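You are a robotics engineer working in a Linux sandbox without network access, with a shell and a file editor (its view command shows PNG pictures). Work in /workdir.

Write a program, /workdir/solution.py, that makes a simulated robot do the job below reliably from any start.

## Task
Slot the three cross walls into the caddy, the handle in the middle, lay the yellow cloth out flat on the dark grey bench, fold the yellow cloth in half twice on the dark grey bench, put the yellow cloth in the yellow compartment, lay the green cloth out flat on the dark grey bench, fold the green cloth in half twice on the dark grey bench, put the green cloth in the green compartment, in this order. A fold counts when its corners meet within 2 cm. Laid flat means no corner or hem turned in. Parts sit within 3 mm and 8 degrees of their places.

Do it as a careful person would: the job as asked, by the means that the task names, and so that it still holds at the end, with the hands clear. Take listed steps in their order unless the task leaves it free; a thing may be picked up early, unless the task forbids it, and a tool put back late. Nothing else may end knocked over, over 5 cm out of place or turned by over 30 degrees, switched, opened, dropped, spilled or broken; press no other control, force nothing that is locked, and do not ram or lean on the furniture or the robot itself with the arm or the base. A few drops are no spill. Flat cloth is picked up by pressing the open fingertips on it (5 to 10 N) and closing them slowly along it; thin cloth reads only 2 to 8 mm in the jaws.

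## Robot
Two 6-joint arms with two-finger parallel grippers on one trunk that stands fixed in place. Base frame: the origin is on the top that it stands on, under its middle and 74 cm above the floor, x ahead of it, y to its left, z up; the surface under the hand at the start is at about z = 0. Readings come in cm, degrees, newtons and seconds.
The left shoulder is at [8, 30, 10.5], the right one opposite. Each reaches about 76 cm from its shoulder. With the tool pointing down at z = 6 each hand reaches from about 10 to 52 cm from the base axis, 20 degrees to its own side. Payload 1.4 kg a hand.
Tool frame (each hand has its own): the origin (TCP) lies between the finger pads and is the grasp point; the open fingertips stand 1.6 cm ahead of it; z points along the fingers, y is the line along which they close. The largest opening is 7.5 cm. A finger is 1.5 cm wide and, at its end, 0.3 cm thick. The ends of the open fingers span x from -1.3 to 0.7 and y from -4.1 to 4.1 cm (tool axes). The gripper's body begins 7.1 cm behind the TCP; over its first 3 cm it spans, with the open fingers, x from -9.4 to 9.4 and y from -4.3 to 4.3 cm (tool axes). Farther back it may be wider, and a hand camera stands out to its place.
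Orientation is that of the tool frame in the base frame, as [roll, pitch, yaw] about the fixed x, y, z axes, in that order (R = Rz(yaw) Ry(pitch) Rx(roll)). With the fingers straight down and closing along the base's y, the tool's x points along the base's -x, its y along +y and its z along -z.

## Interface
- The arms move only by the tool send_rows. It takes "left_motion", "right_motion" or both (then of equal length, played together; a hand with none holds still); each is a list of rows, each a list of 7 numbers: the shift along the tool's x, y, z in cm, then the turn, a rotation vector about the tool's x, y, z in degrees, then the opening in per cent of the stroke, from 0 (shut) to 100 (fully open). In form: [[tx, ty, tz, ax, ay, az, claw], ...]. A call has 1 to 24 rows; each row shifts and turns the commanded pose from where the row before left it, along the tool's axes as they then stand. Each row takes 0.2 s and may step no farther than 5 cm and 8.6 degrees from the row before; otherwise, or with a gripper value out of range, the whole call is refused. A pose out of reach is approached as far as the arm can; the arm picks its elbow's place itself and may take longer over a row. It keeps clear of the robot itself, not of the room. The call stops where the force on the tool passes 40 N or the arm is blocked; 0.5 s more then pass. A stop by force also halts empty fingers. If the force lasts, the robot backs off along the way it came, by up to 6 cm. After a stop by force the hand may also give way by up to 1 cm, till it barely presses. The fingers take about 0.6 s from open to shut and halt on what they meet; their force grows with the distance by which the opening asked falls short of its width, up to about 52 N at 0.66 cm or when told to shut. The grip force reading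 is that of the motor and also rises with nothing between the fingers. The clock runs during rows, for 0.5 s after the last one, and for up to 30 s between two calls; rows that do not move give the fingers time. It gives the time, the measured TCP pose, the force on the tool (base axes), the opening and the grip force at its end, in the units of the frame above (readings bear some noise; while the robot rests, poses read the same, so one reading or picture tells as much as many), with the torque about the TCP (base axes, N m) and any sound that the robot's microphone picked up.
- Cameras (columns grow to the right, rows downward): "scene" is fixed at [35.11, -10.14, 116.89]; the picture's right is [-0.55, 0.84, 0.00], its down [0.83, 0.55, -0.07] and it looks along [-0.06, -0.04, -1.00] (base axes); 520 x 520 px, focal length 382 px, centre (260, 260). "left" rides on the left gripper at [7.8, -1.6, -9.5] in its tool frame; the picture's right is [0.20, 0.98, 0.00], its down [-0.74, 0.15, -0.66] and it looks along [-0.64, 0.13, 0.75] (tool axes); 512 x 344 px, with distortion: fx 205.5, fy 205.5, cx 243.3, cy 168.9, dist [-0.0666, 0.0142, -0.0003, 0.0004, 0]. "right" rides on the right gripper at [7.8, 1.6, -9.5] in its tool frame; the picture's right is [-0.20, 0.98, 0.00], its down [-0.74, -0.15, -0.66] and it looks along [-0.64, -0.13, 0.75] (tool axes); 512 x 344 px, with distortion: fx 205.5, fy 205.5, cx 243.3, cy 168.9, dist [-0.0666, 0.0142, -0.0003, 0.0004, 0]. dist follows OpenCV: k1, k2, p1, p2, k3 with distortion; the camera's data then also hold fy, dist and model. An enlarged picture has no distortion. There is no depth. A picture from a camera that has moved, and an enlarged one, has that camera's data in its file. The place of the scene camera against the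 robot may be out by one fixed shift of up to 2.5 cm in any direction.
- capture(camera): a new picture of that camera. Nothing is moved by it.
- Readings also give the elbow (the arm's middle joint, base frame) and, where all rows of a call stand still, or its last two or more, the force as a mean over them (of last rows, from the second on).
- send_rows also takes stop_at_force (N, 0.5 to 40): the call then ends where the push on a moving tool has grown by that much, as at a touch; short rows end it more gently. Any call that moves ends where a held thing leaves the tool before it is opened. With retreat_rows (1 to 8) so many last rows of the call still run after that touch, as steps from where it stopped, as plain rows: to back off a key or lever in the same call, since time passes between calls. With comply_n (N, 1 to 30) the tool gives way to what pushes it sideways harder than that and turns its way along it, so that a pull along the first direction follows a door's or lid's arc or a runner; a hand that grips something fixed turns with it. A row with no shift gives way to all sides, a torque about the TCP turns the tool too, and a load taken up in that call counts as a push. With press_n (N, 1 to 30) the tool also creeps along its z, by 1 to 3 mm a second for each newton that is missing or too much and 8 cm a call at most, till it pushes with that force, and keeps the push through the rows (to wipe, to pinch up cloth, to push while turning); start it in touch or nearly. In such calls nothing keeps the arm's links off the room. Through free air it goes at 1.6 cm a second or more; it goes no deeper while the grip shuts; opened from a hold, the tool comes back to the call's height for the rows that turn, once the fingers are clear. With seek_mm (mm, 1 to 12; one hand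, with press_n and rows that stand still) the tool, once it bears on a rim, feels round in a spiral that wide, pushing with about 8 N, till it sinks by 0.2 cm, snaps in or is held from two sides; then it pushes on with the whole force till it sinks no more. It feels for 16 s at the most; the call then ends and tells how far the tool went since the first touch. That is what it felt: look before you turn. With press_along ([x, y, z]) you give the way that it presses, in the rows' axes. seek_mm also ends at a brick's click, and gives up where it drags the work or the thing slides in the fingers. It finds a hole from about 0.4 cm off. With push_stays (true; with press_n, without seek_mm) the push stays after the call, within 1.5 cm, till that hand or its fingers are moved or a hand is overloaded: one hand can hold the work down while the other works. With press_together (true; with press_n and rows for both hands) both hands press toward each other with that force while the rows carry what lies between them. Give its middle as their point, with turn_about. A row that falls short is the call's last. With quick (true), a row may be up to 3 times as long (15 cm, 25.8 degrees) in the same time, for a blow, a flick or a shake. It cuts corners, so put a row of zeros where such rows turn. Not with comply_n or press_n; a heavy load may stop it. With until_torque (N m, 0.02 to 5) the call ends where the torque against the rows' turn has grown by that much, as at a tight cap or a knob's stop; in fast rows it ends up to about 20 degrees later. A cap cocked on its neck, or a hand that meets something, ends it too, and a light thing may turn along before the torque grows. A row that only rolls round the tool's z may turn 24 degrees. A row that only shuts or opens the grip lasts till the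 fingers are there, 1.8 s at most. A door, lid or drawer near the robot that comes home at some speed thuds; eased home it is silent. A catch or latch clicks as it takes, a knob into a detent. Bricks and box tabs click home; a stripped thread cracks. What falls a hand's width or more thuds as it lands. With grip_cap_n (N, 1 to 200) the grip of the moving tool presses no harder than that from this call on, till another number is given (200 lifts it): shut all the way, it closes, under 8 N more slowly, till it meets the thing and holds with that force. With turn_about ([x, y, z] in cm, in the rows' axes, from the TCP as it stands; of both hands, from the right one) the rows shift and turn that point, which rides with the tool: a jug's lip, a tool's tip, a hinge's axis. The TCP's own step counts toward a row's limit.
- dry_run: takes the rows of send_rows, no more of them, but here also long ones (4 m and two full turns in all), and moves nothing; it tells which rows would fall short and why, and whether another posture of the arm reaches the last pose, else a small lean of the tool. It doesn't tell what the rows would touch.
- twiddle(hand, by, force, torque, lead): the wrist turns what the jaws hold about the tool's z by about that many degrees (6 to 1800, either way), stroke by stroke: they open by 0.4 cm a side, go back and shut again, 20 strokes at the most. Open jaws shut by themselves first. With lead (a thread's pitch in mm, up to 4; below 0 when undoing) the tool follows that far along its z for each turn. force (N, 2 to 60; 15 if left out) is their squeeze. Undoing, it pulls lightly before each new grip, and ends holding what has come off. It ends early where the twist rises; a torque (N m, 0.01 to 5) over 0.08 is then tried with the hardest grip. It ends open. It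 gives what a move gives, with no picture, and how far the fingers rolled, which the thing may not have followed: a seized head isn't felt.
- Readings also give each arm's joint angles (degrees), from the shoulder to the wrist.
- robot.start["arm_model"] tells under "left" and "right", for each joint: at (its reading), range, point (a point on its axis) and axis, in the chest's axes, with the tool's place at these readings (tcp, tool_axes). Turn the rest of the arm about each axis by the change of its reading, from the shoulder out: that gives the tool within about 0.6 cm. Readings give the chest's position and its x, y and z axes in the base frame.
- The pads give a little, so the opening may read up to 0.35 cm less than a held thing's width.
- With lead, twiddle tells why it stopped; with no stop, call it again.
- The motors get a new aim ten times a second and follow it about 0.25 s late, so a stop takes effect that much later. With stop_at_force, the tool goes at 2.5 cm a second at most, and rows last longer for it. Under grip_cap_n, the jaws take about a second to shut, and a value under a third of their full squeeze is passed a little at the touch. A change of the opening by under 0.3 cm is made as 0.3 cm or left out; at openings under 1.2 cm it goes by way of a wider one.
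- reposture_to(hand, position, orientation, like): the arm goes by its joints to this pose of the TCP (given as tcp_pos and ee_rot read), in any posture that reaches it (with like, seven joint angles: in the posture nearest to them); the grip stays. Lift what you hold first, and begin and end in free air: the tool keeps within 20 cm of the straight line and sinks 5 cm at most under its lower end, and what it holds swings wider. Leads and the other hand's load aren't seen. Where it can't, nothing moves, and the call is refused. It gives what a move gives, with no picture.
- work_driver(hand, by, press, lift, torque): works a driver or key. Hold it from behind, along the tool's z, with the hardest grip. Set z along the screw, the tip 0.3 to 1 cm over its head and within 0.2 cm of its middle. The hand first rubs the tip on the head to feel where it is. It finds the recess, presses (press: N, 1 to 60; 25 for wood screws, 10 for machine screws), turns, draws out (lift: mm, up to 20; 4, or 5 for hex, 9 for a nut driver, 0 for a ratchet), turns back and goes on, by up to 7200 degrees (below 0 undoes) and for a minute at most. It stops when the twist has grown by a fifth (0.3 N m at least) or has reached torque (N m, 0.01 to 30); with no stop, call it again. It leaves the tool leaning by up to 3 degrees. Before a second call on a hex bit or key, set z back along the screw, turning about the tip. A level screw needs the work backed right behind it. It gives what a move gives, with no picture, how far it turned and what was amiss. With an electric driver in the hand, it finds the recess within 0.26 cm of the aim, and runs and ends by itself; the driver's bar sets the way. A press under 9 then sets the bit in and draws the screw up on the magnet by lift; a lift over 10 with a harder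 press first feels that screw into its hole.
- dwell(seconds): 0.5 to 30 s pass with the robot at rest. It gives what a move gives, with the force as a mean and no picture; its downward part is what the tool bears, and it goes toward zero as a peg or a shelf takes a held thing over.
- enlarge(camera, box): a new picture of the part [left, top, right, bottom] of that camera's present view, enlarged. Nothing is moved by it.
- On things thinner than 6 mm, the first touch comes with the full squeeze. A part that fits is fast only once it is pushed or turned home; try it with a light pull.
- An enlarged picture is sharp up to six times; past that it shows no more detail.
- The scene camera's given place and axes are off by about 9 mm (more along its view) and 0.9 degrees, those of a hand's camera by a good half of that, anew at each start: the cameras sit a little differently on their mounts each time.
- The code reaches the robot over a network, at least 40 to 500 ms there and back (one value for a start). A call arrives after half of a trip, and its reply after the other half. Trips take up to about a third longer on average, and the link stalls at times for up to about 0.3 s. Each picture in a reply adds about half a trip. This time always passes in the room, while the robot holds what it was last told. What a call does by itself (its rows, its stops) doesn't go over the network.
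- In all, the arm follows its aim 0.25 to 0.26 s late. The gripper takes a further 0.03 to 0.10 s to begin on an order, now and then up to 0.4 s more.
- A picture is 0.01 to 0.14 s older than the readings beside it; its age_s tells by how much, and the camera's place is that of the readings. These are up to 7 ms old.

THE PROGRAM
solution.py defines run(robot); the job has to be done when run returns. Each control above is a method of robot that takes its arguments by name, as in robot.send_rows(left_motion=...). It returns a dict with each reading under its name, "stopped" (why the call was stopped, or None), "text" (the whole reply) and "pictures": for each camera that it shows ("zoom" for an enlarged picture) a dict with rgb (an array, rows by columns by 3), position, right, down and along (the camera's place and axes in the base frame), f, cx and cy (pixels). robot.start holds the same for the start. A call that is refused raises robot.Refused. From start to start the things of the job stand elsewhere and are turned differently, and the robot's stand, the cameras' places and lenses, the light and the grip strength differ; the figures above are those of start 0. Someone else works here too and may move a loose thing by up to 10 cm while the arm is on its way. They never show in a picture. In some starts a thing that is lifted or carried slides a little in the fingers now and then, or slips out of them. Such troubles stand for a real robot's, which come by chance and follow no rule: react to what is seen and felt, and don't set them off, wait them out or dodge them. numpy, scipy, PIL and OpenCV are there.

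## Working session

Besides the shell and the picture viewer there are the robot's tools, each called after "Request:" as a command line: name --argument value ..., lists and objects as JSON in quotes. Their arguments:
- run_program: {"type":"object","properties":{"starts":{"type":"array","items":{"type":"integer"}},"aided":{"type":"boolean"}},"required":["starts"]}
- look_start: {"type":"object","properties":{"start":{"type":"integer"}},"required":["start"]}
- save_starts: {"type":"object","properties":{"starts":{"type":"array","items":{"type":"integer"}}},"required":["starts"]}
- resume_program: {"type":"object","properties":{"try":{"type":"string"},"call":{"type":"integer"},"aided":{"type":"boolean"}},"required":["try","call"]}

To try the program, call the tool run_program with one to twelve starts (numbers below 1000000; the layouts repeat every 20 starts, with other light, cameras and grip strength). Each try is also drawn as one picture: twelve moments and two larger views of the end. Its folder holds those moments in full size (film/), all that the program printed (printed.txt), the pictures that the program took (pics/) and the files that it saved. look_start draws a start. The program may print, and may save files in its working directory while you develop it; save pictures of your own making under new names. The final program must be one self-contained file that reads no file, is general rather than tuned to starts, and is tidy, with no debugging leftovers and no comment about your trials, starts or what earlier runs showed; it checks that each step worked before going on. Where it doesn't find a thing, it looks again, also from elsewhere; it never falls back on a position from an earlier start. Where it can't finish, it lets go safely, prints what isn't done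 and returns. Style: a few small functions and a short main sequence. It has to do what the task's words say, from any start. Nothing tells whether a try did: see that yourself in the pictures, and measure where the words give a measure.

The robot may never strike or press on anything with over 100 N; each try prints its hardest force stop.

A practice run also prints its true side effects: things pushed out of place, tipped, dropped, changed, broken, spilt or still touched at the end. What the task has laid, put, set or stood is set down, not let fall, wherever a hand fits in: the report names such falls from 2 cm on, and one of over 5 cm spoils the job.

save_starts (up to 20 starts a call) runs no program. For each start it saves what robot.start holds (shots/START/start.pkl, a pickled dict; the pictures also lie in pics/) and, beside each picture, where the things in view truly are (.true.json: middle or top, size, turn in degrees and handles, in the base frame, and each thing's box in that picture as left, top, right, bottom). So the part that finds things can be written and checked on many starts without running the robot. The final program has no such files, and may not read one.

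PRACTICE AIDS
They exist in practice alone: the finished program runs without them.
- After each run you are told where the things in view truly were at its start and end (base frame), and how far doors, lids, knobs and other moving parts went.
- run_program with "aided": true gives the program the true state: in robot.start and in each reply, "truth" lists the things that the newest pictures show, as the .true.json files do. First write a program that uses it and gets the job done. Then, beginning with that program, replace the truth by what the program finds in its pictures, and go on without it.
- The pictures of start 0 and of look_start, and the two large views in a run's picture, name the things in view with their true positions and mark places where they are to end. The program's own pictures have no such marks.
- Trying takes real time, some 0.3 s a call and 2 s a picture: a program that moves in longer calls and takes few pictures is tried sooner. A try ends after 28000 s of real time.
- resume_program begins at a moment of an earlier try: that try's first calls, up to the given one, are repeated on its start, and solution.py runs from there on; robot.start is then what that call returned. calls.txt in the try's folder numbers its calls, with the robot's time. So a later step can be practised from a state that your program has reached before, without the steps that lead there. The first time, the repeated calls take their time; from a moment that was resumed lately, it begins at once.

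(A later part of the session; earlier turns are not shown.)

```bash
cd /workdir; cat an22.py; python3 an22.py 081 | head -120; cat mockc.py
```

```text
import re,glob,sys,numpy as np
for f in sorted(glob.glob(f'runs/{sys.argv[1]}_start*/log.txt')):
    last=None; sw=None; out=''
    for l in open(f):
        m=re.match(r'  see (\w+) at \[(.*?)\] (\S+) size \[(.*?)\]',l)
        if m:
            a=float(m[3]); sz=[float(x) for x in m[4].split()]
            if sw is not None and last is not None: out+=f" {'S' if max(sz)/min(sz)>1.5 else 'p' if max(sz)<20 else 'F'}{sw[0]:.0f}>{a-last:.0f}"+(f"[{sw[1]}]" if abs(a-last-sw[0])>15 else '')
            last=a; sw=None
        m=re.match(r'  swivelled (\S+) .* (d=.*) w=',l)
        if m: sw=(float(m[1]),m[2])
    print(f[14:17],out)
164  S-90>-87 S-93>-94 p90>83 p98>66[d=[1.33 1.5  0.42] dR=[ 4.2 -2.5 -0.5] F=[ 2.6  2.5 11.8]] p32>32 S-89>-91 S-87>-78 p86>84 p88>54[d=[1.67 1.59 0.44] dR=[ 4.3 -2.9  0.1] F=[ 2.7  3.9 13.1]] p34>34
165  S-90>-78 S-101>-66[d=[ 1.59 -0.12  0.04] dR=[-0.5 -3.3  1.3] F=[ 1.  -0.1  8.1]] S-35>-33 p90>94 p86>80 S-89>-88 S-90>-91 p90>88 p92>84
166  S-89>-67[d=[-0.98  0.75  0.13] dR=[2.  1.6 1.2] F=[-5.2  0.   7.2]] S-55>-55 S-55>-56 p90>83 p96>84 p12>11 S-91>-92 S-90>-90 p91>91 p90>94
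167  S-90>-64[d=[-0.93  0.55  0.08] dR=[1.6 1.6 1.2] F=[-3.7  0.   5.8]] S-58>-58 S-58>-52 p88>91 p86>88 S-90>-69[d=[-1.1   0.54  0.1 ] dR=[1.4 1.7 1.5] F=[-3.3 -0.8  6.4]] S-55>-52 S-58>-58 p92>94 p90>92
168  S-87>-81 S-93>-50[d=[ 1.46 -0.    0.08] dR=[ 0.2 -3.1  1.3] F=[-1.6  0.1  7.5]] S-43>-40 p89>92 p86>86 S-90>-90 S-89>-89 F-84>20[d=[1.38 0.03 0.21] dR=[ 0.2 -3.6  1.2] F=[4.8 0.1 9.1]] F-22>-30 F-43>52[d=[ 0.49 -0.19  0.14] dR=[-0.1 -1.2  1. ] F=[3.3 0.7 9.5]]
169  S-89>-55[d=[-1.03  0.55  0.14] dR=[1.4 1.6 1.4] F=[-4.   0.5  7. ]] S-62>-60 S-63>-62 p92>91 p92>95 S-91>-92 S-91>-92 p94>90 p97>86 p11>11
170  S-90>-53[d=[-1.3   0.33  0.1 ] dR=[1.3 2.3 1.3] F=[-3.4 -0.5  6.5]] S-64>-23[d=[-0.28 -0.34 -0.04] dR=[-0.4  0.   0.1] F=[-1.1 -1.3  9.2]] S-105>-93 p84>87 p81>83 S-89>-49[d=[-1.28  0.1   0.09] dR=[0.8 2.2 1.2] F=[-4.8 -0.4  6.1]] S-64>-64 S-65>-38[d=[-0.15 -0.27 -0.03] dR=[-0.1 -0.2  1.2] F=[-1.7 -0.4  2.9]] S-27>-25 p90>93 p87>89
171  S-92>-92 S-92>-128[d=[2.03 0.07 0.21] dR=[ 0.1 -4.2  1.3] F=[2.7 0.4 8.4]] S36>33 S21>20 S80>-8[d=[-0.62 -0.49  0.03] dR=[-0.4  1.6 -1.3] F=[-3.3 -3.2  6.2]] F-47>-27[d=[-0.89 -0.17 -0.02] dR=[-0.4  2.1  1.3] F=[-5.   1.6  7.3]]
172  S-90>-90 S-90>-76 p84>85 p83>78 F102>48[d=[-0.52  0.71  0.08] dR=[ 2.   0.6 -0.5] F=[ 2.6  0.6 10.5]] F58>-50[d=[0.45 0.28 0.15] dR=[ 0.4 -1.3 -1.2] F=[3.1 0.4 8.7]] F18>7 F11>1 F11>9 S-89>-80 S-99>-87 p81>81 p81>52[d=[0.22 1.32 0.32] dR=[ 3.5 -0.8 -0.6] F=[ 1.5  3.1 12.1]] p30>29
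173  S-90>-76 S-105>-102 p90>89 p90>74[d=[0.91 1.48 0.45] dR=[ 4.1 -2.  -0.6] F=[ 1.7  2.8 13. ]] p16>16 F98>50[d=[ 0.4  -0.68  0.21] dR=[-0.7 -0.9  0.1] F=[ 3.7 -2.  11.1]] F76>-30[d=[0.46 0.9  0.24] dR=[ 3.  -1.5 -0.5] F=[ 2.1  1.8 11.5]] F16>8 F90>-19[d=[-0.23  0.63  0.21] dR=[ 2.1 -0.3 -0.6] F=[ 1.9  0.7 11.7]] F19>10 F9>4 S-87>-67[d=[-0.67  0.13  0.1 ] dR=[0.7 0.7 1.7] F=[-3.5  1.   7.2]] S-106>-108 p92>86 p98>73[d=[0.33 1.05 0.44] dR=[ 3.4 -0.9 -0.8] F=[ 2.1  1.8 12.2]] p24>24
174  F-11>-3 F-8>-6 S-91>-74[d=[-0.37  0.5  -0.07] dR=[1.5 0.8 1.5] F=[-4.1  0.2  7.9]] S-108>-94 p85>86 p83>65[d=[0.31 1.58 0.33] dR=[ 4.6 -0.4 -1.2] F=[ 1.1  3.  14.4]] p18>19 S-90>-85 S-96>-97 p90>84 p97>96 p8>1
175  S-91>-82 S-100>-99 p91>87 p96>78[d=[0.51 1.38 0.32] dR=[ 4.1 -1.2 -1.1] F=[ 1.5  3.3 12.3]] p18>18 S-90>-88 S-92>-92 p92>93 p91>66[d=[1.01 1.67 0.43] dR=[ 4.7 -2.  -0.7] F=[ 2.9  2.4 13.2]] p25>26
# whole pipeline offline, with a made-up cloth
import sys,pickle,os,numpy as np
from mock import Mock
def go(n,show):
    g={}; exec(open('/workdir/solution.py').read(),g); os.chdir('/workdir'); m=Mock(n)
    os.makedirs('/tmp/mock',exist_ok=True); os.chdir('/tmp/mock'); os.system('rm -f *')
    fit0=g['fit']
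    g['fit']=lambda v,b,w,o=(),**k: fit0(v,b,w,o,**k) if v.size[0]==v.size[1] else (b,.5)
    g['Arm'].width=property(lambda a: float(a.read('gripper_width')) if a.read('gripper_width')>.25 else type('W',(float,),{'__lt__':lambda s,o:o>.3,'__gt__':lambda s,o:True})(.4))
    g['solve_errors']=lambda arms,s,c:(c,[1]*6)
    S={}
    def see(cell,colour,expected,toward=0.):
        cell.stand_aside(); st=g['DEV']['stage']; k=S[colour,st]=S.get((colour,st),0)+1; g['DEV']['view']=None
        s={'flat':(28.4,28.4),'once':(14.2,28.4),'twice':(14,14.1),'in':(14,14)}[st]; ang=toward-ANG
        if st=='flat' and k>1: expected=np.array([32.5,-26.1,0])
        if st=='flat' and k==1: ang=30
        if st=='twice' and k<=2: s=(14.2,28.4)
        if st=='flat' and k==2: s=(SP,SP); expected=np.array([43-SP/2,-23.5,0])
        G=g['ground_grid']((-s[0]/2-1,-s[1]/2-1),(s[0]/2+1,s[1]/2+1),.2); mask=(abs(G[...,0])<s[0]/2)&(abs(G[...,1])<s[1]/2)
        return g['Patch'](G@g['turn']([0,0,-ang])+expected,mask,toward)
    g['see_cloth']=see; g['Patch'].bow=(-.4,.3); g['sight_hem']=lambda cell,v,c,corner,o,i,s,d=0:corner+i*s; g['tr']=g['keep_patch']=g['cloth_patch']=lambda *a:None
    if SKIP: g['slot_wall']=lambda cell,i:(cell.slotted.append(i),cell.waiting.pop(),setattr(cell,'rest',g['rest_with'](cell.waiting).placed(*cell.rest.pose)))
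    g['run'](m); L=[l for l in open('log.txt') if l.startswith(('##','== move','Trou','  File','RETRY',' spread','   span','   STOP','   TEXT')) or 'Error' in l or 'Trouble' in l]; print(n,''.join(L)[-show:])
ANG=float(os.environ.get('ANG',0)); SKIP=int(os.environ.get('SKIP',1)); SP=float(os.environ.get('SP',20))
for n in sys.argv[2:]: go(int(n),int(sys.argv[1]))
```

```bash
cd /workdir; for s in 166 168; do echo == $s; sed -n '/## yellow_flat/,$p' runs/081_start$s/log.txt | grep -v "^  level\|^  touch\|^   locate" | cut -c1-260 | head -120; done
```

```text
== 166
## yellow_flat call 114 t=205.3
  see yellow at [ 35.57 -65.92] -10.4 size [28.68 29.1 ] area 740 bow [0.02 0.36] sides [27.8  27.87 27.75 26.26] fill [0.3  0.31 0.3  0.28] TRUE open 1.0 top 0.2 d [28.1 28.2 28.4 28.5 39.7 40.3] corners [ 47.2 -82.9   0.1] [ 52.2 -55.2   0.1] [ 24.2 -49.8   
 slide [ 35.57 -65.92   0.  ] -> [ 32.5  -25.87   0.  ] by 10 cost -8 path [ 36.   -54.    30.77 -14.07]
  see yellow at [ 32.55 -26.19] 2.1 size [29.32 28.88] area 781 bow [-0.47  0.33] sides [27.78 27.97 27.79 27.77] fill [0.28 0.3  0.28 0.27] TRUE open 1.0 top 0.3 d [28.1 28.2 28.2 28.3 39.6 40.3] corners [ 47.9 -40.1   0.1] [ 46.5 -11.9   0.1] [ 18.2 -12.9   
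PAR once {}
## yellow_once call 126 t=238.0
   hem [ 0.4  -0.71] hidden False held True
   hem [-0.53 -0.59] hidden False held True
   hem [-0.4  -0.27] hidden False held True
   hem [-0.61 -0.32] hidden False held True
   before   w [5.02 4.99] d [28.1 28.2 28.2 28.3 39.6 40.3] P [ 14.8 -14.5   0.1] [14.5 13.7  0.1] [-13.9  13.8   0.1] [-13.4 -14.3   0.3]
  pinched l t=260.9 c=139 real=375 tip=[ 32.57 -15.27   0.47] d=[0.34 0.   0.4 ] dR=[-0.5 -0.3  0.3] F=[-3.6  4.3 10.7] w=0.2
  pinched r t=260.9 c=139 real=375 tip=[ 32.92 -38.66   0.06] d=[-0.18  0.01  0.02] dR=[0.3 0.2 0.4] F=[ 1.  -1.  11.3] w=0.14
   pinched  w [0.2  0.14] d [24.2 24.5 28.  28.2 36.9 37.4] P [ 12.3 -14.8   0.1] [12.8 13.4  0.1] [-11.3  14.2   0.1] [-12.2 -13.8   0.3]
  see yellow at [ 24.91 -26.66] -2.8 size [15.33 28.26] area 381 bow [-0.02 -0.37] sides [27.75 13.36 25.98 14.94] fill [0.28 0.34 0.33 0.27] TRUE open 0.54 top 1.6 d [ 0.6  5.6 25.8 26.4 27.6 28.2] corners [ 32.  -41.1   0.1] [ 32.  -12.9   0.2] [ 32.  -13.5 
   done     w [2.95 2.99] d [ 0.6  5.6 25.8 26.4 27.6 28.2] P [ -1.1 -14.9   0.1] [-0.1 13.3  0.2] [-0.1 12.7  0.1] [ -6.1 -12.4   0.1]
PAR twice {'cap': 10}
## yellow_twice call 147 t=279.7
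  swivelled -89 r t=302.6 c=159 real=464 tip=[ 31.52 -25.13   0.11] d=[-0.98  0.75  0.13] dR=[2.  1.6 1.2] F=[-5.2  0.   7.2] w=7.47
  see yellow at [ 31.68 -26.23] -69.6 size [15.21 28.25] area 379 bow [ 0.03 -0.33] sides [27.83 13.82 26.19 14.87] fill [0.26 0.31 0.32 0.27] TRUE open 0.53 top 1.4 d [ 0.5  5.3 26.  26.6 27.7 28.2] corners [ 21.2 -38.3   0.1] [ 47.2 -27.3   0.2] [ 46.7 -27.5
  swivelled -55 r t=329.0 c=170 real=516 tip=[ 32.02 -26.22   0.07] d=[-0.48 -0.35 -0.03] dR=[-0.9  0.9  0.8] F=[-3.2 -0.4  8.2] w=7.49
  see yellow at [ 32.13 -25.82] -125.0 size [15.21 28.29] area 381 bow [-0.06 -0.27] sides [28.1  13.85 26.55 14.87] fill [0.25 0.28 0.31 0.22] TRUE open 0.54 top 1.4 d [ 0.6  5.2 26.  26.6 27.6 28.2] corners [ 16.4 -23.9   0.1] [ 40.1 -39.2   0.2] [ 39.6 -38.
  swivelled -55 r t=358.4 c=185 real=572 tip=[ 32.66 -26.     0.04] d=[ 0.16 -0.13  0.06] dR=[-0.2 -0.3  1. ] F=[-1.2 -0.5  7.6] w=7.49
  see yellow at [ 32.51 -25.6 ] -181.3 size [15.05 28.09] area 384 bow [-0.07 -0.38] sides [27.55 13.55 26.26 14.55] fill [0.3  0.3  0.35 0.29] TRUE open 0.52 top 1.3 d [ 0.5  5.2 26.  26.5 27.6 28.1] corners [ 25.4 -11.4   0.1] [ 25.9 -39.5   0.2] [ 25.8 -39.
   hem [-0.26 -0.11] hidden False held True
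   before   w [0.   4.99] d [ 0.5  4.9 25.8 26.3 27.1 27.6] P [-13.6  -7.2   0.1] [14.  -6.3  0.2] [13.5 -6.4  0.1] [-12.   -2.5   0. ]
  pinched r t=397.4 c=208 real=671 tip=[ 29.17 -35.83   0.05] d=[-0.5  -0.23  0.1 ] dR=[-0.5  0.7 -0.2] F=[ 1.9 -3.6 13.2] w=0.32
   pinched  w [0.   0.32] d [ 1.9  4.9 22.4 23.7 23.9 25.1] P [-13.6  -7.2   0.1] [11.5 -5.6  0.5] [10.2 -5.   1.7] [-12.   -2.5   0. ]
   hem [-0.11 -0.2 ] hidden False held False
   sight6   w [0.   0.31] d [ 1.8  5.  15.8 16.5 17.1 17.6] P [-14.1  -7.1   0.1] [ 1.4 -6.2  8.5] [ 0.1 -5.4  9.5] [-12.3  -2.4   0.1]
   hem [ 0.01 -0.1 ] hidden False held True
   sight2.5 w [0.   0.31] d [ 1.8  5.   9.3  9.9 10.2 10.7] P [-14.1  -7.1   0.1] [-5.8 -5.8  6.7] [-7.2 -5.   7.4] [-12.3  -2.4   0.1]
   hem [-0.06  0.1 ] hidden False held True
   sight1.5 w [0.   0.31] d [1.7 4.6 5.  5.3 5.5 6. ] P [-14.2  -7.1   0.1] [-9.  -5.6  2.8] [-10.4  -5.    3.5] [-12.3  -2.4   0.1]
   down     w [0.   0.31] d [1.8 3.7 4.5 4.5 5.  5. ] P [-14.1  -7.1   0.1] [-9.7 -5.5  2.1] [-11.2  -4.8   2.7] [-12.3  -2.4   0.1]
   ironed   w [0.   3.01] d [1.1 1.8 2.2 4.1 4.8 5. ] P [-14.1  -7.1   0.1] [-15.5  -6.    0.2] [-13.3  -6.3   0.2] [-12.3  -2.4   0. ]
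  see yellow at [ 33.09 -17.65] -88.9 size [14.93 14.98] area 193 bow [-0.21 -0.45] sides [13.76 11.03 14.03 13.69] fill [0.29 0.36 0.38 0.33] TRUE open 0.26 top 3.6 d [1.2 1.7 2.5 4.3 4.7 5. ] corners [ 25.7 -11.5   0.1] [ 26.8 -10.2   0.2] [ 26.1 -12.6   0.2
   done     w [0.   2.02] d [1.2 1.7 2.5 4.3 4.7 5. ] P [-14.   -7.2   0.1] [-15.3  -6.1   0.2] [-12.9  -6.7   0.2] [-12.2  -2.5   0. ]
PAR in {}
## yellow_in call 251 t=469.8
  swivelled 90 r t=495.1 c=264 real=949 tip=[ 30.33 -24.69   0.34] d=[0.33 0.65 0.33] dR=[ 1.9 -0.8 -0.4] F=[ 3.6  3.1 12.9] w=7.49
  see yellow at [ 31.21 -25.71] -5.7 size [15.13 15.19] area 196 bow [-0.2  -0.36] sides [13.56 11.49 14.06 14.66] fill [0.34 0.31 0.32 0.29] TRUE open 0.27 top 2.9 d [1.1 1.8 2.4 4.3 4.7 5. ] corners [ 25.  -32.6   0.1] [ 23.7 -31.4   0.2] [ 26.  -32.2   0.2]
  swivelled 96 r t=530.3 c=281 real=1046 tip=[ 30.08 -24.41   0.32] d=[0.08 0.93 0.34] dR=[ 3.2 -0.4 -0.8] F=[ 2.6  2.  13.3] w=7.49
  see yellow at [ 30.75 -25.25] 78.7 size [14.67 15.34] area 193 bow [-0.18 -0.42] sides [14.04 10.75 14.35 14.07] fill [0.31 0.3  0.31 0.31] TRUE open 0.27 top 2.6 d [1.4 1.7 2.9 4.5 4.8 5. ] corners [ 37.8 -32.6   0.1] [ 36.6 -33.8   0.3] [ 37.8 -31.2   0.2]
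  swivelled 12 r t=557.0 c=295 real=1106 tip=[ 29.81 -25.35   0.26] d=[-0.19 -0.01  0.22] dR=[ 0.3  0.2 -0.7] F=[ 4.2  0.9 10.1] w=7.49
  see yellow at [ 30.  -25.7] 90.0 size [14.4 15. ] area 188 bow [-0.33 -0.58] sides [13.61 10.35 14.06 13.9 ] fill [0.3  0.35 0.33 0.31] TRUE open 0.26 top 2.6 d [1.4 1.6 2.8 4.5 4.9 5. ] corners [ 38.2 -31.9   0.1] [ 37.4 -33.    0.3] [ 38.  -30.3   0.2] [ 3
  down l t=575.5 c=304 real=1135 tip=[ 29.75 -18.56   1.79] d=[-0.05 -0.02  0.24] dR=[-0.3 -0.2 -0.1] F=[ 0.6 -0.3  5.2] w=3.15
   before   w [3.15 7.51] d [1.4 1.6 2.8 4.5 4.9 5. ] P [-6.2 -8.2  0.1] [-7.3 -7.4  0.3] [-4.6 -8.   0.2] [-4.4 -3.5  0. ]
  pushed r t=589.1 c=309 real=1163 tip=[ 29.59 -21.9    0.38] d=[-0.21 -2.45  0.08] dR=[-4.2  0.2 -3.9] F=[ -2.6 -11.7   6.2] w=7.51
   under    w [3.15 7.51] d [1.4 1.5 2.7 4.5 4.8 5. ] P [-4.3 -7.8  0.1] [-5.4 -6.9  0.3] [-2.8 -7.7  0.2] [-2.4 -3.2  0. ]
  gripped l t=596.4 c=314 real=1189 tip=[ 29.97 -18.01   1.35] d=[ 0.17 -0.39  0.8 ] dR=[-1.8 -0.7 -0.4] F=[ 0.7 -1.2  1.5] w=0.25
   pinched  w [0.25 7.51] d [1.4 1.6 2.6 4.3 4.6 5. ] P [-4.6 -7.8  0.1] [-5.5 -6.7  0.3] [-3.  -7.5  0.2] [-2.6 -3.2  0. ]
   done     w [1.76 7.51] d [1.1 1.4 1.7 1.8 1.9 2.1] P [-7.1 -7.9  0.6] [-7.5 -6.6  1. ] [-5.6 -6.9  0.9] [-6.8 -5.8  0.6]
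PAR flat {}
## green_flat call 324 t=617.7
  see green at [  9.46 -64.89] -12.9 size [29.96 28.38] area 690 bow [ 0.7  -0.56] sides [27.6  27.87 18.15 30.04] fill [0.3  0.31 0.37 0.29] TRUE open 1.0 top 0.2 d [28.1 28.2 28.2 28.5 39.6 40.3] corners [ 21.5 -82.3   0.1] [ 26.4 -54.4   0.1] [ -1.3 -49.   
 slide [  9.46 -64.89   0.  ] -> [ 32.5  -60.89   0.  ] by 13 cost -6 path [ 20.   -66.    43.02 -59.62]
  see green at [ 32.94 -61.05] 0.4 size [29.32 28.73] area 777 bow [-0.47  0.23] sides [27.36 27.75 27.56 27.95] fill [0.29 0.3  0.29 0.27] TRUE open 1.0 top 0.2 d [27.9 28.1 28.2 28.3 39.5 40.1] corners [ 48.4 -75.6   0.1] [ 47.8 -47.7   0.1] [ 19.6 -47.7   0
 slide [ 32.94 -61.05   0.  ] -> [ 32.5  -25.94   0.  ] by -0 cost -10 path [ 33.   -50.    32.64 -14.9 ]
  see green at [ 32.98 -26.67] 3.8 size [29.29 28.81] area 778 bow [-0.42  0.28] sides [27.65 27.82 27.65 27.82] fill [0.29 0.3  0.28 0.27] TRUE open 1.0 top 0.2 d [28.1 28.2 28.2 28.2 39.5 40.3] corners [ 49.2 -40.3   0.1] [ 47.  -12.2   0.1] [ 18.8 -13.9   0
PAR once {}
## green_once call 345 t=670.7
   hem [ 0.59 -0.69] hidden False held True
   hem [-0.55 -0.64] hidden False held True
   hem [-0.31 -0.39] hidden False held True
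   hem [-0.48 -0.44] hidden False held True
   before   w [5.04 5.  ] d [28.1 28.2 28.2 28.2 39.5 40.3] P [ 15.3 -14.6   0.1] [15.  13.5  0.1] [-13.3  13.7   0.1] [-12.8 -14.5   0.1]
  pinched l t=693.8 c=360 real=1360 tip=[ 32.29 -15.68   0.56] d=[0.02 0.2  0.58] dR=[ 0.2 -1.   0.1] F=[-2.   2.3  9.3] w=0.18
  pinched r t=693.8 c=360 real=1360 tip=[ 33.6  -39.14   0.01] d=[-0.35  0.06  0.03] dR=[0.1 0.4 0.2] F=[-0.8 -0.4  8. ] w=0.22
   pinched  w [0.18 0.22] d [23.8 24.2 28.2 28.3 36.6 37.5] P [ 13.2 -14.8   0.1] [13.2 13.4  0.1] [-11.1  13.8   0.1] [-10.6 -14.4   0.1]
  see green at [ 25.33 -27.51] 1.5 size [14.47 28.72] area 385 bow [-0.2   0.06] sides [27.78 13.35 27.77 13.55] fill [0.29 0.31 0.31 0.27] TRUE open 0.54 top 1.3 d [ 0.2  1.  27.5 27.6 28.1 28.2] corners [ 33.6 -41.7   0.2] [ 32.3 -13.6   0.1] [ 32.1 -13.5   
   done     w [3.04 3.02] d [ 0.2  1.  27.5 27.6 28.1 28.2] P [ -0.4 -15.1   0.2] [ 0.2 13.1  0.1] [ 0.  13.2  0.1] [ -1.1 -14.4   0.1]
PAR twice {'cap': 200}
## green_twice call 368 t=713.0
  swivelled -91 r t=734.1 c=378 real=1444 tip=[ 32.06 -25.77   0.01] d=[-0.44  0.17  0.  ] dR=[0.9 0.6 1.1] F=[-5.1 -1.7  9.2] w=7.49
  see green at [ 32.6 -25.3] -90.5 size [14.23 28.9 ] area 382 bow [-0.02 -0.05] sides [27.75 13.38 27.75 13.78] fill [0.3  0.28 0.3  0.28] TRUE open 0.53 top 1.2 d [ 0.2  1.  27.5 27.6 28.2 28.3] corners [ 18.8 -32.4   0.2] [ 47.  -32.3   0.1] [ 47.1 -32.1   
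  swivelled -90 r t=766.6 c=394 real=1495 tip=[ 33.01 -26.26   0.12] d=[ 0.51 -0.32  0.14] dR=[-0.  -1.2  1. ] F=[4.8 0.  8.2] w=7.49
  see green at [ 33.3 -25.7] -180.0 size [14.4 28.8] area 385 bow [0.02 0.03] sides [27.9  13.91 27.56 13.53] fill [0.3  0.28 0.32 0.27] TRUE open 0.54 top 1.1 d [ 0.3  0.9 27.5 27.7 28.1 28.3] corners [ 26.9 -11.2   0.2] [ 26.7 -39.3   0.1] [ 26.9 -39.5   0.1
   hem [-0.35 -0.3 ] hidden False held True
   before   w [0.   4.99] d [ 0.2  1.  27.3 27.4 28.  28.1] P [-14.4  -6.3   0.2] [13.6 -6.6  0.1] [13.7 -6.4  0.1] [-13.7  -5.6   0. ]
   STOP 411 stopped in row 12 (right hand): the held thing left the tool; the commanded pose is now the measured one
  pinched r t=805.0 c=416 real=1570 tip=[ 29.87 -36.07   0.07] d=[-0.18 -0.22 -0.  ] dR=[-0.3 -0.2 -0.2] F=[ 2.4 -3.5 10.4] w=0.32
   pinched  w [0.   0.31] d [ 0.9  1.  24.9 25.5 25.6 26.2] P [-14.4  -6.2   0.2] [11.8 -6.3  0.8] [11.2 -6.   0.1] [-13.7  -5.6   0. ]
   hem [-0.19  0.2 ] hidden False held True
   sight6   w [0.   0.31] d [ 1.2  1.3 17.2 17.8 18.4 19. ] P [-14.8  -6.3   0.4] [ 1.9 -6.2  9.5] [ 1.1 -6.1  8.5] [-13.9  -5.6   0.1]
   hem [0.09 0.1 ] hidden False held True
   sight2.5 w [0.   0.31] d [ 1.2  1.2  9.6 10.2 10.8 11.4] P [-14.8  -6.3   0.4] [-5.9 -5.4  7.4] [-6.6 -5.4  6.4] [-13.9  -5.6   0.1]
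   hem [ 0.01 -0.1 ] hidden False held True
   sight1.5 w [0.   0.31] d [1.2 1.3 4.6 5.4 5.7 6.4] P [-14.8  -6.3   0.4] [-9.4 -5.3  3.6] [-10.   -5.2   2.5] [-13.9  -5.6   0.1]
   down     w [0.   0.31] d [1.2 1.2 4.  4.8 5.  5.7] P [-14.8  -6.3   0.4] [-9.8 -5.2  2.9] [-10.4  -5.1   1.9] [-13.9  -5.6   0.1]
   ironed   w [0.   3.02] d [1.  1.2 1.2 1.3 1.7 2.1] P [-14.8  -6.3   0.3] [-15.9  -5.8   0.6] [-15.2  -5.4   1.2] [-13.9  -5.6   0.1]
  see green at [ 33.3  -17.34] -90.9 size [14.69 14.61] area 202 bow [0.17 0.02] sides [13.93 14.06 13.55 13.86] fill [0.32 0.29 0.31 0.31] TRUE open 0.29 top 2.0 d [0.7 1.  1.1 1.2 1.6 2. ] corners [ 26.9 -11.    0.2] [27.3 -9.9  0.3] [ 27.6 -10.4   0.6] [ 27
   done     w [0.   2.02] d [0.7 1.  1.1 1.2 1.6 2. ] P [-14.7  -6.4   0.2] [-15.8  -6.    0.3] [-15.3  -5.7   0.6] [-13.8  -5.8   0.1]
PAR in {}
## green_in call 459 t=877.3
  swivelled 91 r t=900.6 c=470 real=1807 tip=[ 29.95 -24.78   0.28] d=[-0.05  0.55  0.18] dR=[ 1.7  0.1 -0.4] F=[3.1 2.1 9.1] w=7.49
  see green at [ 30.5 -25.1] 0.0 size [15.2 14.4] area 201 bow [0.03 0.19] sides [14.07 14.01 13.51 14.1 ] fill [0.3  0.3  0.32 0.28] TRUE open 0.29 top 2.0 d [0.7 1.  1.1 1.2 1.5 2. ] corners [ 25.6 -32.4   0.2] [ 24.5 -32.    0.3] [ 25.  -31.7   0.6] [ 26.4 
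  swivelled 90 r t=932.8 c=484 real=1872 tip=[ 29.52 -25.05   0.24] d=[-0.48  0.28  0.17] dR=[ 1.2  0.7 -1. ] F=[ 2.6  1.4 11.9] w=7.51
  see green at [ 30.2  -25.65] 93.7 size [15.12 14.71] area 201 bow [0.13 0.3 ] sides [14.1  14.31 13.47 13.56] fill [0.32 0.31 0.32 0.3 ] TRUE open 0.29 top 2.1 d [0.8 0.9 1.1 1.1 1.4 2. ] corners [ 38.6 -30.8   0.2] [ 38.4 -31.9   0.3] [ 38.  -31.3   0.6] [ 
  down l t=955.6 c=494 real=1895 tip=[ 30.67 -18.86   4.91] d=[ 0.95 -0.89  3.35] dR=[-3.4 -2.9  1.7] F=[-0.8  0.1  1.8] w=3.22
   before   w [3.22 7.51] d [0.8 0.9 1.1 1.1 1.4 2. ] P [-5.7 -8.1  0.2] [-6.8 -7.8  0.3] [-6.1 -7.5  0.6] [-4.8 -7.4  0.1]
  pushed r t=969.8 c=499 real=1917 tip=[ 29.61 -21.22   0.39] d=[-0.18 -2.34  0.09] dR=[-5.1  0.  -2.9] F=[-3.  -7.5  5. ] w=7.49
   under    w [3.22 7.49] d [0.8 0.9 1.1 1.1 1.4 1.9] P [-3.8 -7.6  0.2] [-4.9 -7.2  0.2] [-4.3 -6.9  0.5] [-3.  -6.9  0.1]
  gripped l t=977.2 c=504 real=1935 tip=[ 30.49 -18.48   4.23] d=[ 0.82 -1.43  3.68] dR=[-4.6 -2.   0.4] F=[ 1.7 -1.9 -0.1] w=0.0
   pinched  w [0.   7.51] d [0.7 0.8 1.1 1.1 1.4 1.9] P [-3.8 -7.6  0.2] [-4.9 -7.2  0.2] [-4.3 -7.   0.5] [-3.  -6.9  0.1]
RETRY put_in Lost('the fingers did not get the cloth')
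   done     w [3.01 7.51] d [0.7 0.8 1.1 1.1 1.4 1.9] P [-3.8 -7.6  0.2] [-4.9 -7.2  0.2] [-4.3 -7.   0.5] [-3.  -6.9  0.1]
  down l t=1005.6 c=522 real=1954 tip=[ 29.44 -15.81   1.78] d=[0.03 0.   0.22] dR=[-0.1 -0.4  0.1] F=[-0.5  0.9  5.6] w=3.28
   before   w [3.28 7.51] d [0.7 0.8 1.1 1.1 1.4 1.9] P [-5.6 -8.2  0.2] [-6.7 -7.8  0.2] [-6.1 -7.6  0.5] [-4.8 -7.5  0.1]
  pushed r t=1019.9 c=527 real=1972 tip=[ 29.4  -19.03   0.4 ] d=[-0.01 -3.    0.1 ] dR=[-5.1 -0.  -4.7] F=[ -4.4 -13.7   7. ] w=7.49
   under    w [3.28 7.49] d [0.8 1.  1.1 1.1 1.4 1.9] P [-3.7 -8.   0.2] [-4.8 -7.7  0.2] [-4.2 -7.2  0.5] [-2.9 -7.3  0.1]
  gripped l t=1027.2 c=532 real=1988 tip=[ 29.62 -15.26   1.49] d=[ 0.24 -0.37  0.94] dR=[-1.7 -0.5 -0.4] F=[ 1.3 -0.2  2. ] w=0.22
   pinched  w [0.22 7.51] d [0.7 0.8 0.8 0.9 1.1 1.5] P [-4.2 -7.9  0.3] [-4.8 -7.6  0.3] [-4.2 -7.2  0.6] [-3.4 -7.2  0.1]
   done     w [1.82 7.51] d [0.5 0.7 0.8 0.8 1.2 1.2] P [-7.5 -7.8  0.9] [-7.2 -7.4  1. ] [-6.9 -6.8  1.2] [-6.5 -7.2  0.6]
== move rest [ -6.15 -42.36   0.75] [ -0.     0.   -14.26] -> [ 21.6  -18.23   0.75] [ -0.     0.   -38.47]
  before grip r t=1056.8 c=547 real=2044 tip=[ -6.54 -42.74   1.11] d=[-0.26 -0.32  0.01] dR=[-0.7  0.5 -0.4] F=[-0.5  0.   1.5] w=3.64
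  gripped r t=1058.3 c=548 real=2045 tip=[ -6.5  -42.72   1.07] d=[-0.23 -0.3  -0.03] dR=[-0.7  0.5 -0.5] F=[-0.6 -1.1  2.9] w=1.49
   SHIFT wall rest [  -9.4  -40.1 -121. ] [ 26.7 -19.8  75. ] call 554
## end call 556 t=1084.8
== 168
## yellow_flat call 114 t=184.5
  see yellow at [ 37.41 -58.26] -5.2 size [28.41 29.37] area 730 bow [-0.13  0.48] sides [27.26 26.54 27.18 25.4 ] fill [0.32 0.31 0.29 0.29] TRUE open 1.0 top 0.3 d [27.6 28.  28.2 28.3 38.9 40.3] corners [ 50.2 -74.8   0.1] [ 52.9 -46.9  -2.2] [ 25.7 -42.8  
 slide [ 37.41 -58.26   0.  ] -> [ 32.5  -25.81   0.  ] by 5 cost -9 path [ 37.   -47.    31.07 -14.63]
  see yellow at [ 32.66 -25.87] -3.0 size [29.15 28.65] area 770 bow [-0.43  0.29] sides [27.57 27.59 27.57 27.59] fill [0.29 0.3  0.29 0.26] TRUE open 1.0 top 0.3 d [28.1 28.1 28.1 28.3 39.4 40.2] corners [ 46.6 -41.1   0.1] [ 47.5 -13.    0.1] [ 19.5 -11.5  
PAR once {}
## yellow_once call 126 t=215.8
   hem [ 2.03 -2.21] hidden False held True
RETRY fold Lost('a corner of the yellow cloth is not where it was')
PAR flat {}
## yellow_flat call 136 t=228.2
  see yellow at [ 32.66 -25.86] -3.0 size [29.16 28.67] area 770 bow [-0.43  0.29] sides [27.57 27.59 27.57 27.59] fill [0.29 0.3  0.29 0.26] TRUE open 1.0 top 0.3 d [28.1 28.1 28.1 28.3 39.4 40.2] corners [ 46.6 -41.1   0.1] [ 47.5 -13.    0.1] [ 19.5 -11.5  
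PAR once {}
## yellow_once call 142 t=241.8
   hem [ 1.63 -1.91] hidden False held True
   hem [-0.41 -1.44] hidden False held True
   hem [-0.5  -0.12] hidden False held True
   hem [-1.04 -0.67] hidden False held True
   before   w [5. 5.] d [28.1 28.1 28.1 28.3 39.4 40.2] P [ 14.7 -14.5   0.1] [14.2 13.6  0.1] [-13.9  13.7   0.1] [-13.5 -14.4   0.3]
  pinched l t=263.6 c=157 real=368 tip=[ 34.12 -15.68   0.29] d=[0.04 0.41 0.31] dR=[ 0.3 -0.2  0.1] F=[ 0.6 -1.4 11.1] w=0.18
  pinched r t=263.6 c=157 real=368 tip=[ 31.7  -38.43   0.06] d=[-0.05 -0.06 -0.01] dR=[ 0.2 -0.1 -0.2] F=[-2.2  0.9  8.1] w=0.22
   pinched  w [0.18 0.22] d [23.9 24.4 28.1 28.1 36.8 37.3] P [ 12.5 -15.    0.1] [13.3 13.1  0.1] [-11.1  13.9   0.1] [-11.3 -14.2   0.3]
  see yellow at [ 25.32 -25.99] -6.6 size [14.49 28.64] area 386 bow [0.03 0.03] sides [27.71 13.49 27.53 13.72] fill [0.31 0.29 0.3  0.28] TRUE open 0.53 top 1.6 d [ 0.5  0.9 27.6 27.8 28.2 28.4] corners [ 30.6 -41.3   0.1] [ 33.6 -13.2   0.1] [ 33.2 -12.9   
   done     w [2.95 3.02] d [ 0.5  0.9 27.6 27.8 28.2 28.4] P [ -1.3 -15.5   0.1] [ 0.3 12.7  0.1] [-0.1 12.9  0.1] [ -1.8 -14.8   0.1]
PAR twice {'cap': 200}
## yellow_twice call 165 t=281.7
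  swivelled -87 r t=303.1 c=177 real=462 tip=[ 31.56 -25.45   0.06] d=[-0.94  0.36  0.08] dR=[1.3 1.7 1.8] F=[-3.2  0.6  6.2] w=7.49
  see yellow at [ 31.7 -25.2] -87.4 size [14.59 28.59] area 384 bow [0.08 0.  ] sides [27.91 13.27 27.17 13.75] fill [0.31 0.32 0.3  0.26] TRUE open 0.52 top 1.4 d [ 0.5  0.7 27.7 28.  28.1 28.4] corners [ 17.7 -32.9   0.1] [ 45.8 -31.4   0.1] [ 46.1 -31.    0
  swivelled -93 r t=333.3 c=191 real=515 tip=[ 33.96 -25.81   0.15] d=[ 1.46 -0.    0.08] dR=[ 0.2 -3.1  1.3] F=[-1.6  0.1  7.5] w=7.49
  see yellow at [ 30.93 -26.06] -137.3 size [14.48 28.02] area 378 bow [0.06 0.02] sides [27.71 13.43 27.02 13.89] fill [0.27 0.29 0.28 0.24] TRUE open 0.53 top 1.5 d [ 0.5  0.8 27.4 27.7 27.9 28.1] corners [ 16.2 -20.6   0.1] [ 35.4 -40.8   0.1] [ 35.9 -40.7 
  swivelled -43 r t=359.1 c=206 real=558 tip=[ 31.18 -26.35   0.1 ] d=[-1.32 -0.54  0.09] dR=[-0.7  3.   1.3] F=[-4.1 -0.8  6.4] w=7.49
  see yellow at [ 31.6  -26.02] -177.3 size [14.31 28.08] area 379 bow [-0.04 -0.04] sides [27.52 13.28 27.01 13.55] fill [0.31 0.31 0.34 0.28] TRUE open 0.54 top 1.5 d [ 0.4  0.6 27.5 27.7 27.9 28.2] corners [ 23.8 -12.3   0.1] [ 25.6 -40.2   0.1] [ 26.  -40.
   hem [-0.43 -0.4 ] hidden False held True
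   before   w [0. 5.] d [ 0.4  0.7 27.2 27.4 27.6 27.9] P [-13.7  -7.    0.2] [13.9 -6.7  0.1] [14.1 -6.3  0.1] [-13.3  -6.5   0. ]
  pinched r t=393.9 c=228 real=630 tip=[ 29.19 -36.72   0.07] d=[-0.11 -0.24  0.09] dR=[ 0.5 -0.  -0. ] F=[ 2.  -2.4 11. ] w=0.32
   pinched  w [0.   0.32] d [ 0.7  1.  23.9 24.4 24.8 25.3] P [-13.7  -7.    0.2] [11.5 -6.2  0.5] [10.6 -6.1  0.1] [-13.3  -6.5   0. ]
   hem [-0.42 -0.1 ] hidden False held True
   sight6   w [0.   0.32] d [ 0.9  1.  16.5 17.1 17.5 18.1] P [-14.1  -7.1   0.1] [ 1.8 -6.5  8.8] [ 1.  -6.5  8.2] [-13.4  -6.5   0.1]
   hem [0.08 0.2 ] hidden False held True
   sight2.5 w [0.   0.32] d [ 1.   1.1  9.4 10.  10.5 11.1] P [-14.1  -7.1   0.1] [-5.3 -6.6  6.8] [-6.1 -6.5  6. ] [-13.4  -6.5   0.1]
   hem [0.18 0.1 ] hidden False held True
   sight1.5 w [0.   0.32] d [0.9 1.  4.3 4.9 5.2 5.8] P [-14.1  -7.1   0.1] [-9.1 -6.3  2.9] [-9.8 -6.2  2.2] [-13.5  -6.5   0.1]
   down     w [0.   0.32] d [1.  1.1 3.6 4.4 4.6 5.3] P [-14.2  -7.1   0.1] [-9.5 -6.1  2.3] [-10.2  -6.1   1.5] [-13.5  -6.5   0.1]
   ironed   w [0.   3.02] d [1.  1.  1.  1.2 1.3 1.5] P [-14.2  -7.1   0.2] [-14.9  -6.6   0.7] [-14.1  -6.4   1.2] [-13.5  -6.5   0.1]
  see yellow at [ 31.11 -18.27] -87.7 size [14.43 14.55] area 194 bow [0.1  0.15] sides [13.68 13.56 13.39 13.66] fill [0.32 0.31 0.31 0.3 ] TRUE open 0.28 top 2.3 d [0.9 0.9 1.  1.1 1.1 1.5] corners [ 23.8 -12.1   0.2] [ 24.3 -11.4   0.6] [ 24.5 -12.2   1. ] 
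   done     w [0.   2.02] d [0.9 0.9 1.  1.1 1.1 1.5] P [-14.2  -7.1   0.2] [-14.9  -6.6   0.6] [-14.1  -6.4   1. ] [-13.5  -6.5   0.1]
PAR in {}
## yellow_in call 271 t=461.1
  swivelled 89 r t=485.7 c=285 real=860 tip=[ 29.85 -25.01   0.22] d=[-0.15  0.13  0.21] dR=[ 1.   0.3 -0.9] F=[ 1.1  2.7 10.8] w=7.49
  see yellow at [ 30.15 -25.08] 4.4 size [14.27 14.68] area 192 bow [0.05 0.21] sides [13.8  13.58 13.26 13.66] fill [0.3  0.31 0.32 0.29] TRUE open 0.27 top 2.3 d [0.9 0.9 0.9 1.  1.  1.4] corners [ 24.2 -32.4   0.2] [ 23.5 -32.    0.6] [ 24.3 -31.8   1. ] [ 
  swivelled 86 r t=516.5 c=299 real=935 tip=[ 29.59 -24.67   0.22] d=[-0.41  0.46  0.15] dR=[ 2.2  0.8 -1.1] F=[ 1.4  2.6 13. ] w=7.49
  see yellow at [ 29.8 -24.8] 90.0 size [14.2 14.2] area 192 bow [0.05 0.11] sides [13.4 13.7 13.2 13.7] fill [0.3  0.31 0.31 0.3 ] TRUE open 0.28 top 2.4 d [0.9 0.9 1.  1.  1.2 1.5] corners [ 36.9 -31.1   0.2] [ 36.5 -31.8   0.5] [ 36.6 -30.7   1. ] [ 36.2 -3
  down l t=537.1 c=308 real=962 tip=[ 29.95 -17.29   1.52] d=[ 0.05  0.05 -0.03] dR=[ 0.1 -0.6 -0. ] F=[-0.9  1.5  5.1] w=3.13
   before   w [3.13 7.49] d [0.9 0.9 1.  1.  1.2 1.5] P [-6.3 -7.1  0.2] [-7.  -6.7  0.5] [-5.9 -6.8  1. ] [-5.6 -6.4  0.1]
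  pushed r t=550.6 c=313 real=988 tip=[ 29.86 -20.84   0.35] d=[-0.04 -2.59  0.05] dR=[-3.9  0.3 -3.2] F=[ -4.9 -11.8   8.5] w=7.49
   under    w [3.13 7.49] d [0.9 0.9 0.9 1.  1.1 1.4] P [-4.5 -6.8  0.2] [-5.2 -6.4  0.5] [-4.2 -6.5  1. ] [-3.9 -6.2  0.1]
  gripped l t=557.5 c=318 real=1011 tip=[ 30.06 -16.83   1.21] d=[ 0.16 -0.41  0.67] dR=[-1.2 -0.9 -0.6] F=[ 1.1 -1.5  2.7] w=0.25
   pinched  w [0.25 7.49] d [0.8 0.9 1.  1.1 1.2 1.3] P [-4.6 -6.8  0.2] [-5.2 -6.4  0.5] [-4.2 -6.4  1.1] [-4.  -6.2  0.1]
   done     w [1.8  7.49] d [0.5 1.  1.  1.1 1.1 1.4] P [-8.  -5.8  0.7] [-7.9 -5.5  1.1] [-7.  -5.5  1.7] [-7.1 -5.3  0.6]
PAR flat {}
## green_flat call 327 t=577.0
  see green at [ 11.19 -67.61] -6.1 size [29.7  28.73] area 783 bow [-0.42  0.25] sides [27.45 27.91 27.47 28.11] fill [0.3  0.3  0.29 0.28] TRUE open 1.0 top 0.2 d [28.1 28.1 28.3 28.3 39.5 40.2] corners [ 24.1 -83.9   0.1] [ 26.6 -55.9   0.1] [ -1.6 -53.    
 slide [ 11.19 -67.61   0.  ] -> [ 32.5  -63.61   0.  ] by 6 cost -9 path [ 22.   -67.    43.18 -61.85]
  see green at [ 32.51 -63.89] -0.9 size [29.22 28.81] area 778 bow [-0.43  0.36] sides [27.36 27.97 27.36 27.97] fill [0.29 0.32 0.29 0.28] TRUE open 1.0 top 0.1 d [28.  28.  28.3 28.4 39.6 40.2] corners [ 46.9 -79.    0.1] [ 47.3 -51.    0.1] [ 19.  -50.1   
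 slide [ 32.51 -63.89   0.  ] -> [ 32.5  -25.74   0.  ] by 1 cost -9 path [ 33.   -53.    32.83 -14.84]
  see green at [ 32.74 -26.24] 0.4 size [29.31 28.73] area 778 bow [-0.43  0.34] sides [27.56 27.95 27.57 27.75] fill [0.3  0.29 0.29 0.26] TRUE open 1.0 top 0.1 d [28.1 28.1 28.2 28.4 39.5 40.2] corners [ 47.5 -40.6   0.1] [ 46.9 -12.5   0.1] [ 18.5 -12.7   0
PAR once {}
## green_once call 348 t=628.5
   hem [ 0.6  -0.76] hidden False held True
   hem [-0.11 -0.51] hidden False held True
   hem [-0.7  -0.31] hidden False held True
   hem [-1.   -0.59] hidden False held True
   before   w [5. 5.] d [28.1 28.1 28.2 28.4 39.5 40.2] P [ 14.7 -14.5   0.1] [14.3 13.6  0.1] [-14.1  13.7   0.1] [-13.4 -14.5   0.1]
  pinched l t=654.6 c=363 real=1182 tip=[ 32.8  -15.38   0.32] d=[-0.09  0.08  0.31] dR=[ 0.5 -0.4 -0.2] F=[ 2.6 -5.7 11.1] w=0.22
  pinched r t=654.6 c=363 real=1182 tip=[ 32.38 -38.77   0.05] d=[-0.23  0.05  0.07] dR=[0.4 0.6 0.4] F=[-0.2  0.3  7.4] w=0.22
   pinched  w [0.22 0.22] d [23.9 24.4 28.2 28.2 36.8 37.5] P [ 12.5 -14.6   0.1] [12.5 13.6  0.1] [-11.9  13.9   0.1] [-11.4 -14.3   0.1]
  see green at [ 24.85 -26.66] -0.5 size [14.52 28.8 ] area 387 bow [ 0.25 -0.1 ] sides [27.95 12.99 27.45 13.3 ] fill [0.37 0.3  0.32 0.3 ] TRUE open 0.52 top 1.3 d [ 0.9  1.1 27.1 28.  28.  28.9] corners [ 31.3 -41.2   0.1] [ 31.4 -13.2   0.1] [ 30.7 -12.3  
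   done     w [3.02 3.02] d [ 0.9  1.1 27.1 28.  28.  28.9] P [ -1.5 -14.9   0.1] [-1.2 13.1  0.1] [-1.9 14.   0.1] [ -1.5 -14.    0.1]
PAR twice {'cap': 200}
## green_twice call 371 t=672.5
  swivelled -90 r t=692.9 c=382 real=1263 tip=[ 32.17 -25.79   0.  ] d=[-0.33 -0.05 -0.01] dR=[0.5 1.1 1.1] F=[-4.8 -0.8  8.7] w=7.45
  see green at [ 32.39 -25.1 ] -90.9 size [14.43 28.79] area 385 bow [ 0.22 -0.04] sides [28.   13.08 27.36 13.5 ] fill [0.36 0.3  0.31 0.28] TRUE open 0.53 top 1.3 d [ 0.9  1.1 27.1 27.9 28.  28.8] corners [ 17.9 -31.6   0.1] [ 45.9 -31.9   0.1] [ 46.7 -31.2 
  swivelled -89 r t=724.7 c=399 real=1326 tip=[ 33.44 -26.07   0.07] d=[ 0.94 -0.33  0.09] dR=[-0.2 -1.5  1. ] F=[4.1 0.9 9.9] w=7.49
  see green at [ 33.4 -25.7] -180.0 size [14.6 28.8] area 383 bow [ 0.43 -0.19] sides [28.45 12.9  27.15 13.43] fill [0.32 0.28 0.31 0.29] TRUE open 0.53 top 1.3 d [ 0.9  1.1 27.1 28.  28.  28.9] corners [ 26.7 -11.2   0.1] [ 26.7 -39.2   0.1] [ 27.4 -40.1   0
   hem [-0.53 -0.1 ] hidden False held True
   before   w [0. 5.] d [ 1.   1.1 27.  27.7 27.9 28.6] P [-14.2  -6.3   0.8] [13.5 -6.7  0.1] [14.4 -6.   0.1] [-13.5  -6.4   0.1]
  pinched r t=757.6 c=418 real=1407 tip=[ 30.9  -36.56   0.  ] d=[-0.07 -0.36 -0.07] dR=[-0.1  0.1 -0.2] F=[ 2.6 -2.2 11. ] w=1.12
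   pinched  w [0.   1.12] d [ 1.2  4.9 23.6 24.4 26.7 27.6] P [-14.3  -6.3   0.8] [ 9.8 -4.5  4.2] [13.3 -5.2  0.9] [-13.4  -6.5   0.1]
   hem [-0.35 -0.2 ] hidden False held True
   sight6   w [0.   1.12] d [ 1.2 16.6 17.4 18.5 27.3 28.5] P [-14.6  -6.5   0.2] [-1.  -5.7 11.1] [13.9 -5.9  0.1] [-13.4  -6.5   0.1]
   hem [0.21 0.4 ] hidden False held True
   sight2.5 w [0.   1.15] d [ 1.4  9.4 10.1 15.2 16.8 18.2] P [-14.8  -6.5   0.2] [-8.9 -5.5  8.3] [  3.  -10.4   0.1] [-13.4  -6.5   0.1]
   hem [0.01 1.  ] hidden False held True
   sight1.5 w [0.   1.15] d [ 1.4  5.2  5.7 16.5 16.6 18. ] P [-15.7  -6.5   0.2] [-12.9  -4.8   4.9] [  1.9 -10.3   0.1] [-14.3  -6.4   0.1]
   down     w [0.   1.15] d [ 1.5  4.5  5.  16.5 16.5 17.9] P [-16.8  -6.5   0.2] [-14.3  -4.7   4.1] [  0.8 -10.2   0.1] [-15.3  -6.5   0.1]
   ironed   w [0.   3.02] d [ 1.5  2.   2.4 16.4 17.8 18.4] P [-16.8  -6.6   0.1] [-16.8  -4.7   0.8] [  0.7 -10.3   0.1] [-15.3  -6.5   0.1]
  see green at [ 32.36 -20.13] -98.9 size [21.21 16.36] area 246 bow [1.11 0.08] sides [16.38 13.38 13.69 18.12] fill [0.35 0.3  0.28 0.3 ] TRUE open 0.34 top 3.5 d [ 1.5  1.9  2.4 16.4 17.8 18.4] corners [26.8 -8.9  0.1] [28.7 -8.8  0.3] [ 23.1 -26.4   0.1] [
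   done     w [0.   2.05] d [ 1.5  1.9  2.4 16.4 17.8 18.4] P [-16.8  -6.6   0.1] [-16.9  -4.7   0.3] [  0.7 -10.3   0.1] [-15.3  -6.5   0.1]
RETRY fold Lost('the fold is not even')
PAR flat {}
## green_flat call 469 t=833.0
  see green at [ 32.35 -20.2 ] -8.9 size [16.36 21.35] area 246 bow [ 0.13 -1.1 ] sides [13.3  13.78 18.05 16.29] fill [0.3  0.28 0.31 0.37] TRUE open 0.34 top 3.5 d [ 1.5  1.9  2.4 16.4 17.8 18.4] corners [26.8 -8.9  0.1] [28.7 -8.8  0.3] [ 23.1 -26.4   0.1] 
 spread [26.8 -9.4  0. ] [ 40.2 -10.8   0. ] angle 84
  swivelled -84 r t=868.7 c=485 real=1628 tip=[ 34.22 -23.01   0.28] d=[1.38 0.03 0.21] dR=[ 0.2 -3.6  1.2] F=[4.8 0.1 9.1] w=7.49
  see green at [ 32.85 -22.55] 11.1 size [21.06 16.93] area 249 bow [-1.42 -0.11] sides [13.48 17.22 16.67 13.23] fill [0.29 0.35 0.35 0.32] TRUE open 0.36 top 2.5 d [ 1.5  2.1  2.5 15.5 17.  17.6] corners [ 41.5 -13.6   0.1] [ 42.2 -15.6   0.4] [ 24.6 -15.5  
 spread [ 41.  -13.8   0. ] [ 44.2 -26.8   0. ] angle 14
   hem [ 0.61 -0.33] hidden False held True
   hem [ 0.07 -0.53] hidden False held True
   before   w [6.01 6.01] d [ 1.5  2.1  2.5 15.5 17.  17.6] P [-1.5  9.6  0.1] [-0.8  7.6  0.4] [-18.4   7.6   0.1] [-2.9  8.9  0.1]
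  pinched l t=902.5 c=507 real=1695 tip=[ 38.49 -17.     0.61] d=[0.92 0.38 0.27] dR=[ 0.2 -1.2  1.2] F=[ 3.9 -2.6  8.1] w=0.22
  pinched r t=902.5 c=507 real=1695 tip=[ 39.83 -26.37   0.24] d=[ 0.64 -0.06  0.09] dR=[-0.3 -1.6  0.4] F=[3.5 0.2 8.7] w=0.5
   pinched  w [0.22 0.47] d [ 1.4  1.7  2.8 12.9 13.7 14. ] P [-4.6  8.5  0.1] [-3.9  6.1  1.4] [-17.5   9.    0.1] [-4.   6.9  0.2]
   span 8.5 taut 7.8 w [0.22, 0.47]
   span 10.0 taut 8.9 w [0.22, 0.47]
   hung     w [0.22 0.47] d [ 2.8  4.3  5.9 17.8 20.8 22.4] P [ 8.5  6.5 29.5] [ 7.3  4.7 31.3] [7.6 4.  8.9] [10.6  4.3 26.4]
   TEXT 519 ['left hand out of reach, approached as far as the arm can: row 4 (row 4: the arm would meet the other arm; short by 1.0 cm and 1.0 degrees)']
RETRY lay_flat Stopped('a pose was out of reach')
   STOP 523 stopped in row 8 (left hand): the force on the tool changed by as much as was asked (hand on the other arm); the commanded pose now lies on the row's 
   TEXT 523 ['left hand out of reach, approached as far as the arm can: row 7 (row 7: the arm would meet the other arm; short by 1.2 cm and 0.0 degrees)']
  see green at [ 31.86 -22.24] 1.3 size [16.18 19.99] area 224 bow [-1.16  1.26] sides [12.27 14.87 16.15 11.26] fill [0.31 0.42 0.41 0.31] TRUE open 0.32 top 4.2 d [ 6.   6.1  6.2  8.4 12.5 14.4] corners [ 33.9 -19.6   0.5] [ 30.1 -12.2   1. ] [ 40.  -19.8   
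 spread [ 30.2 -12.4   0. ] [ 38. -32.   0.] angle 22
```

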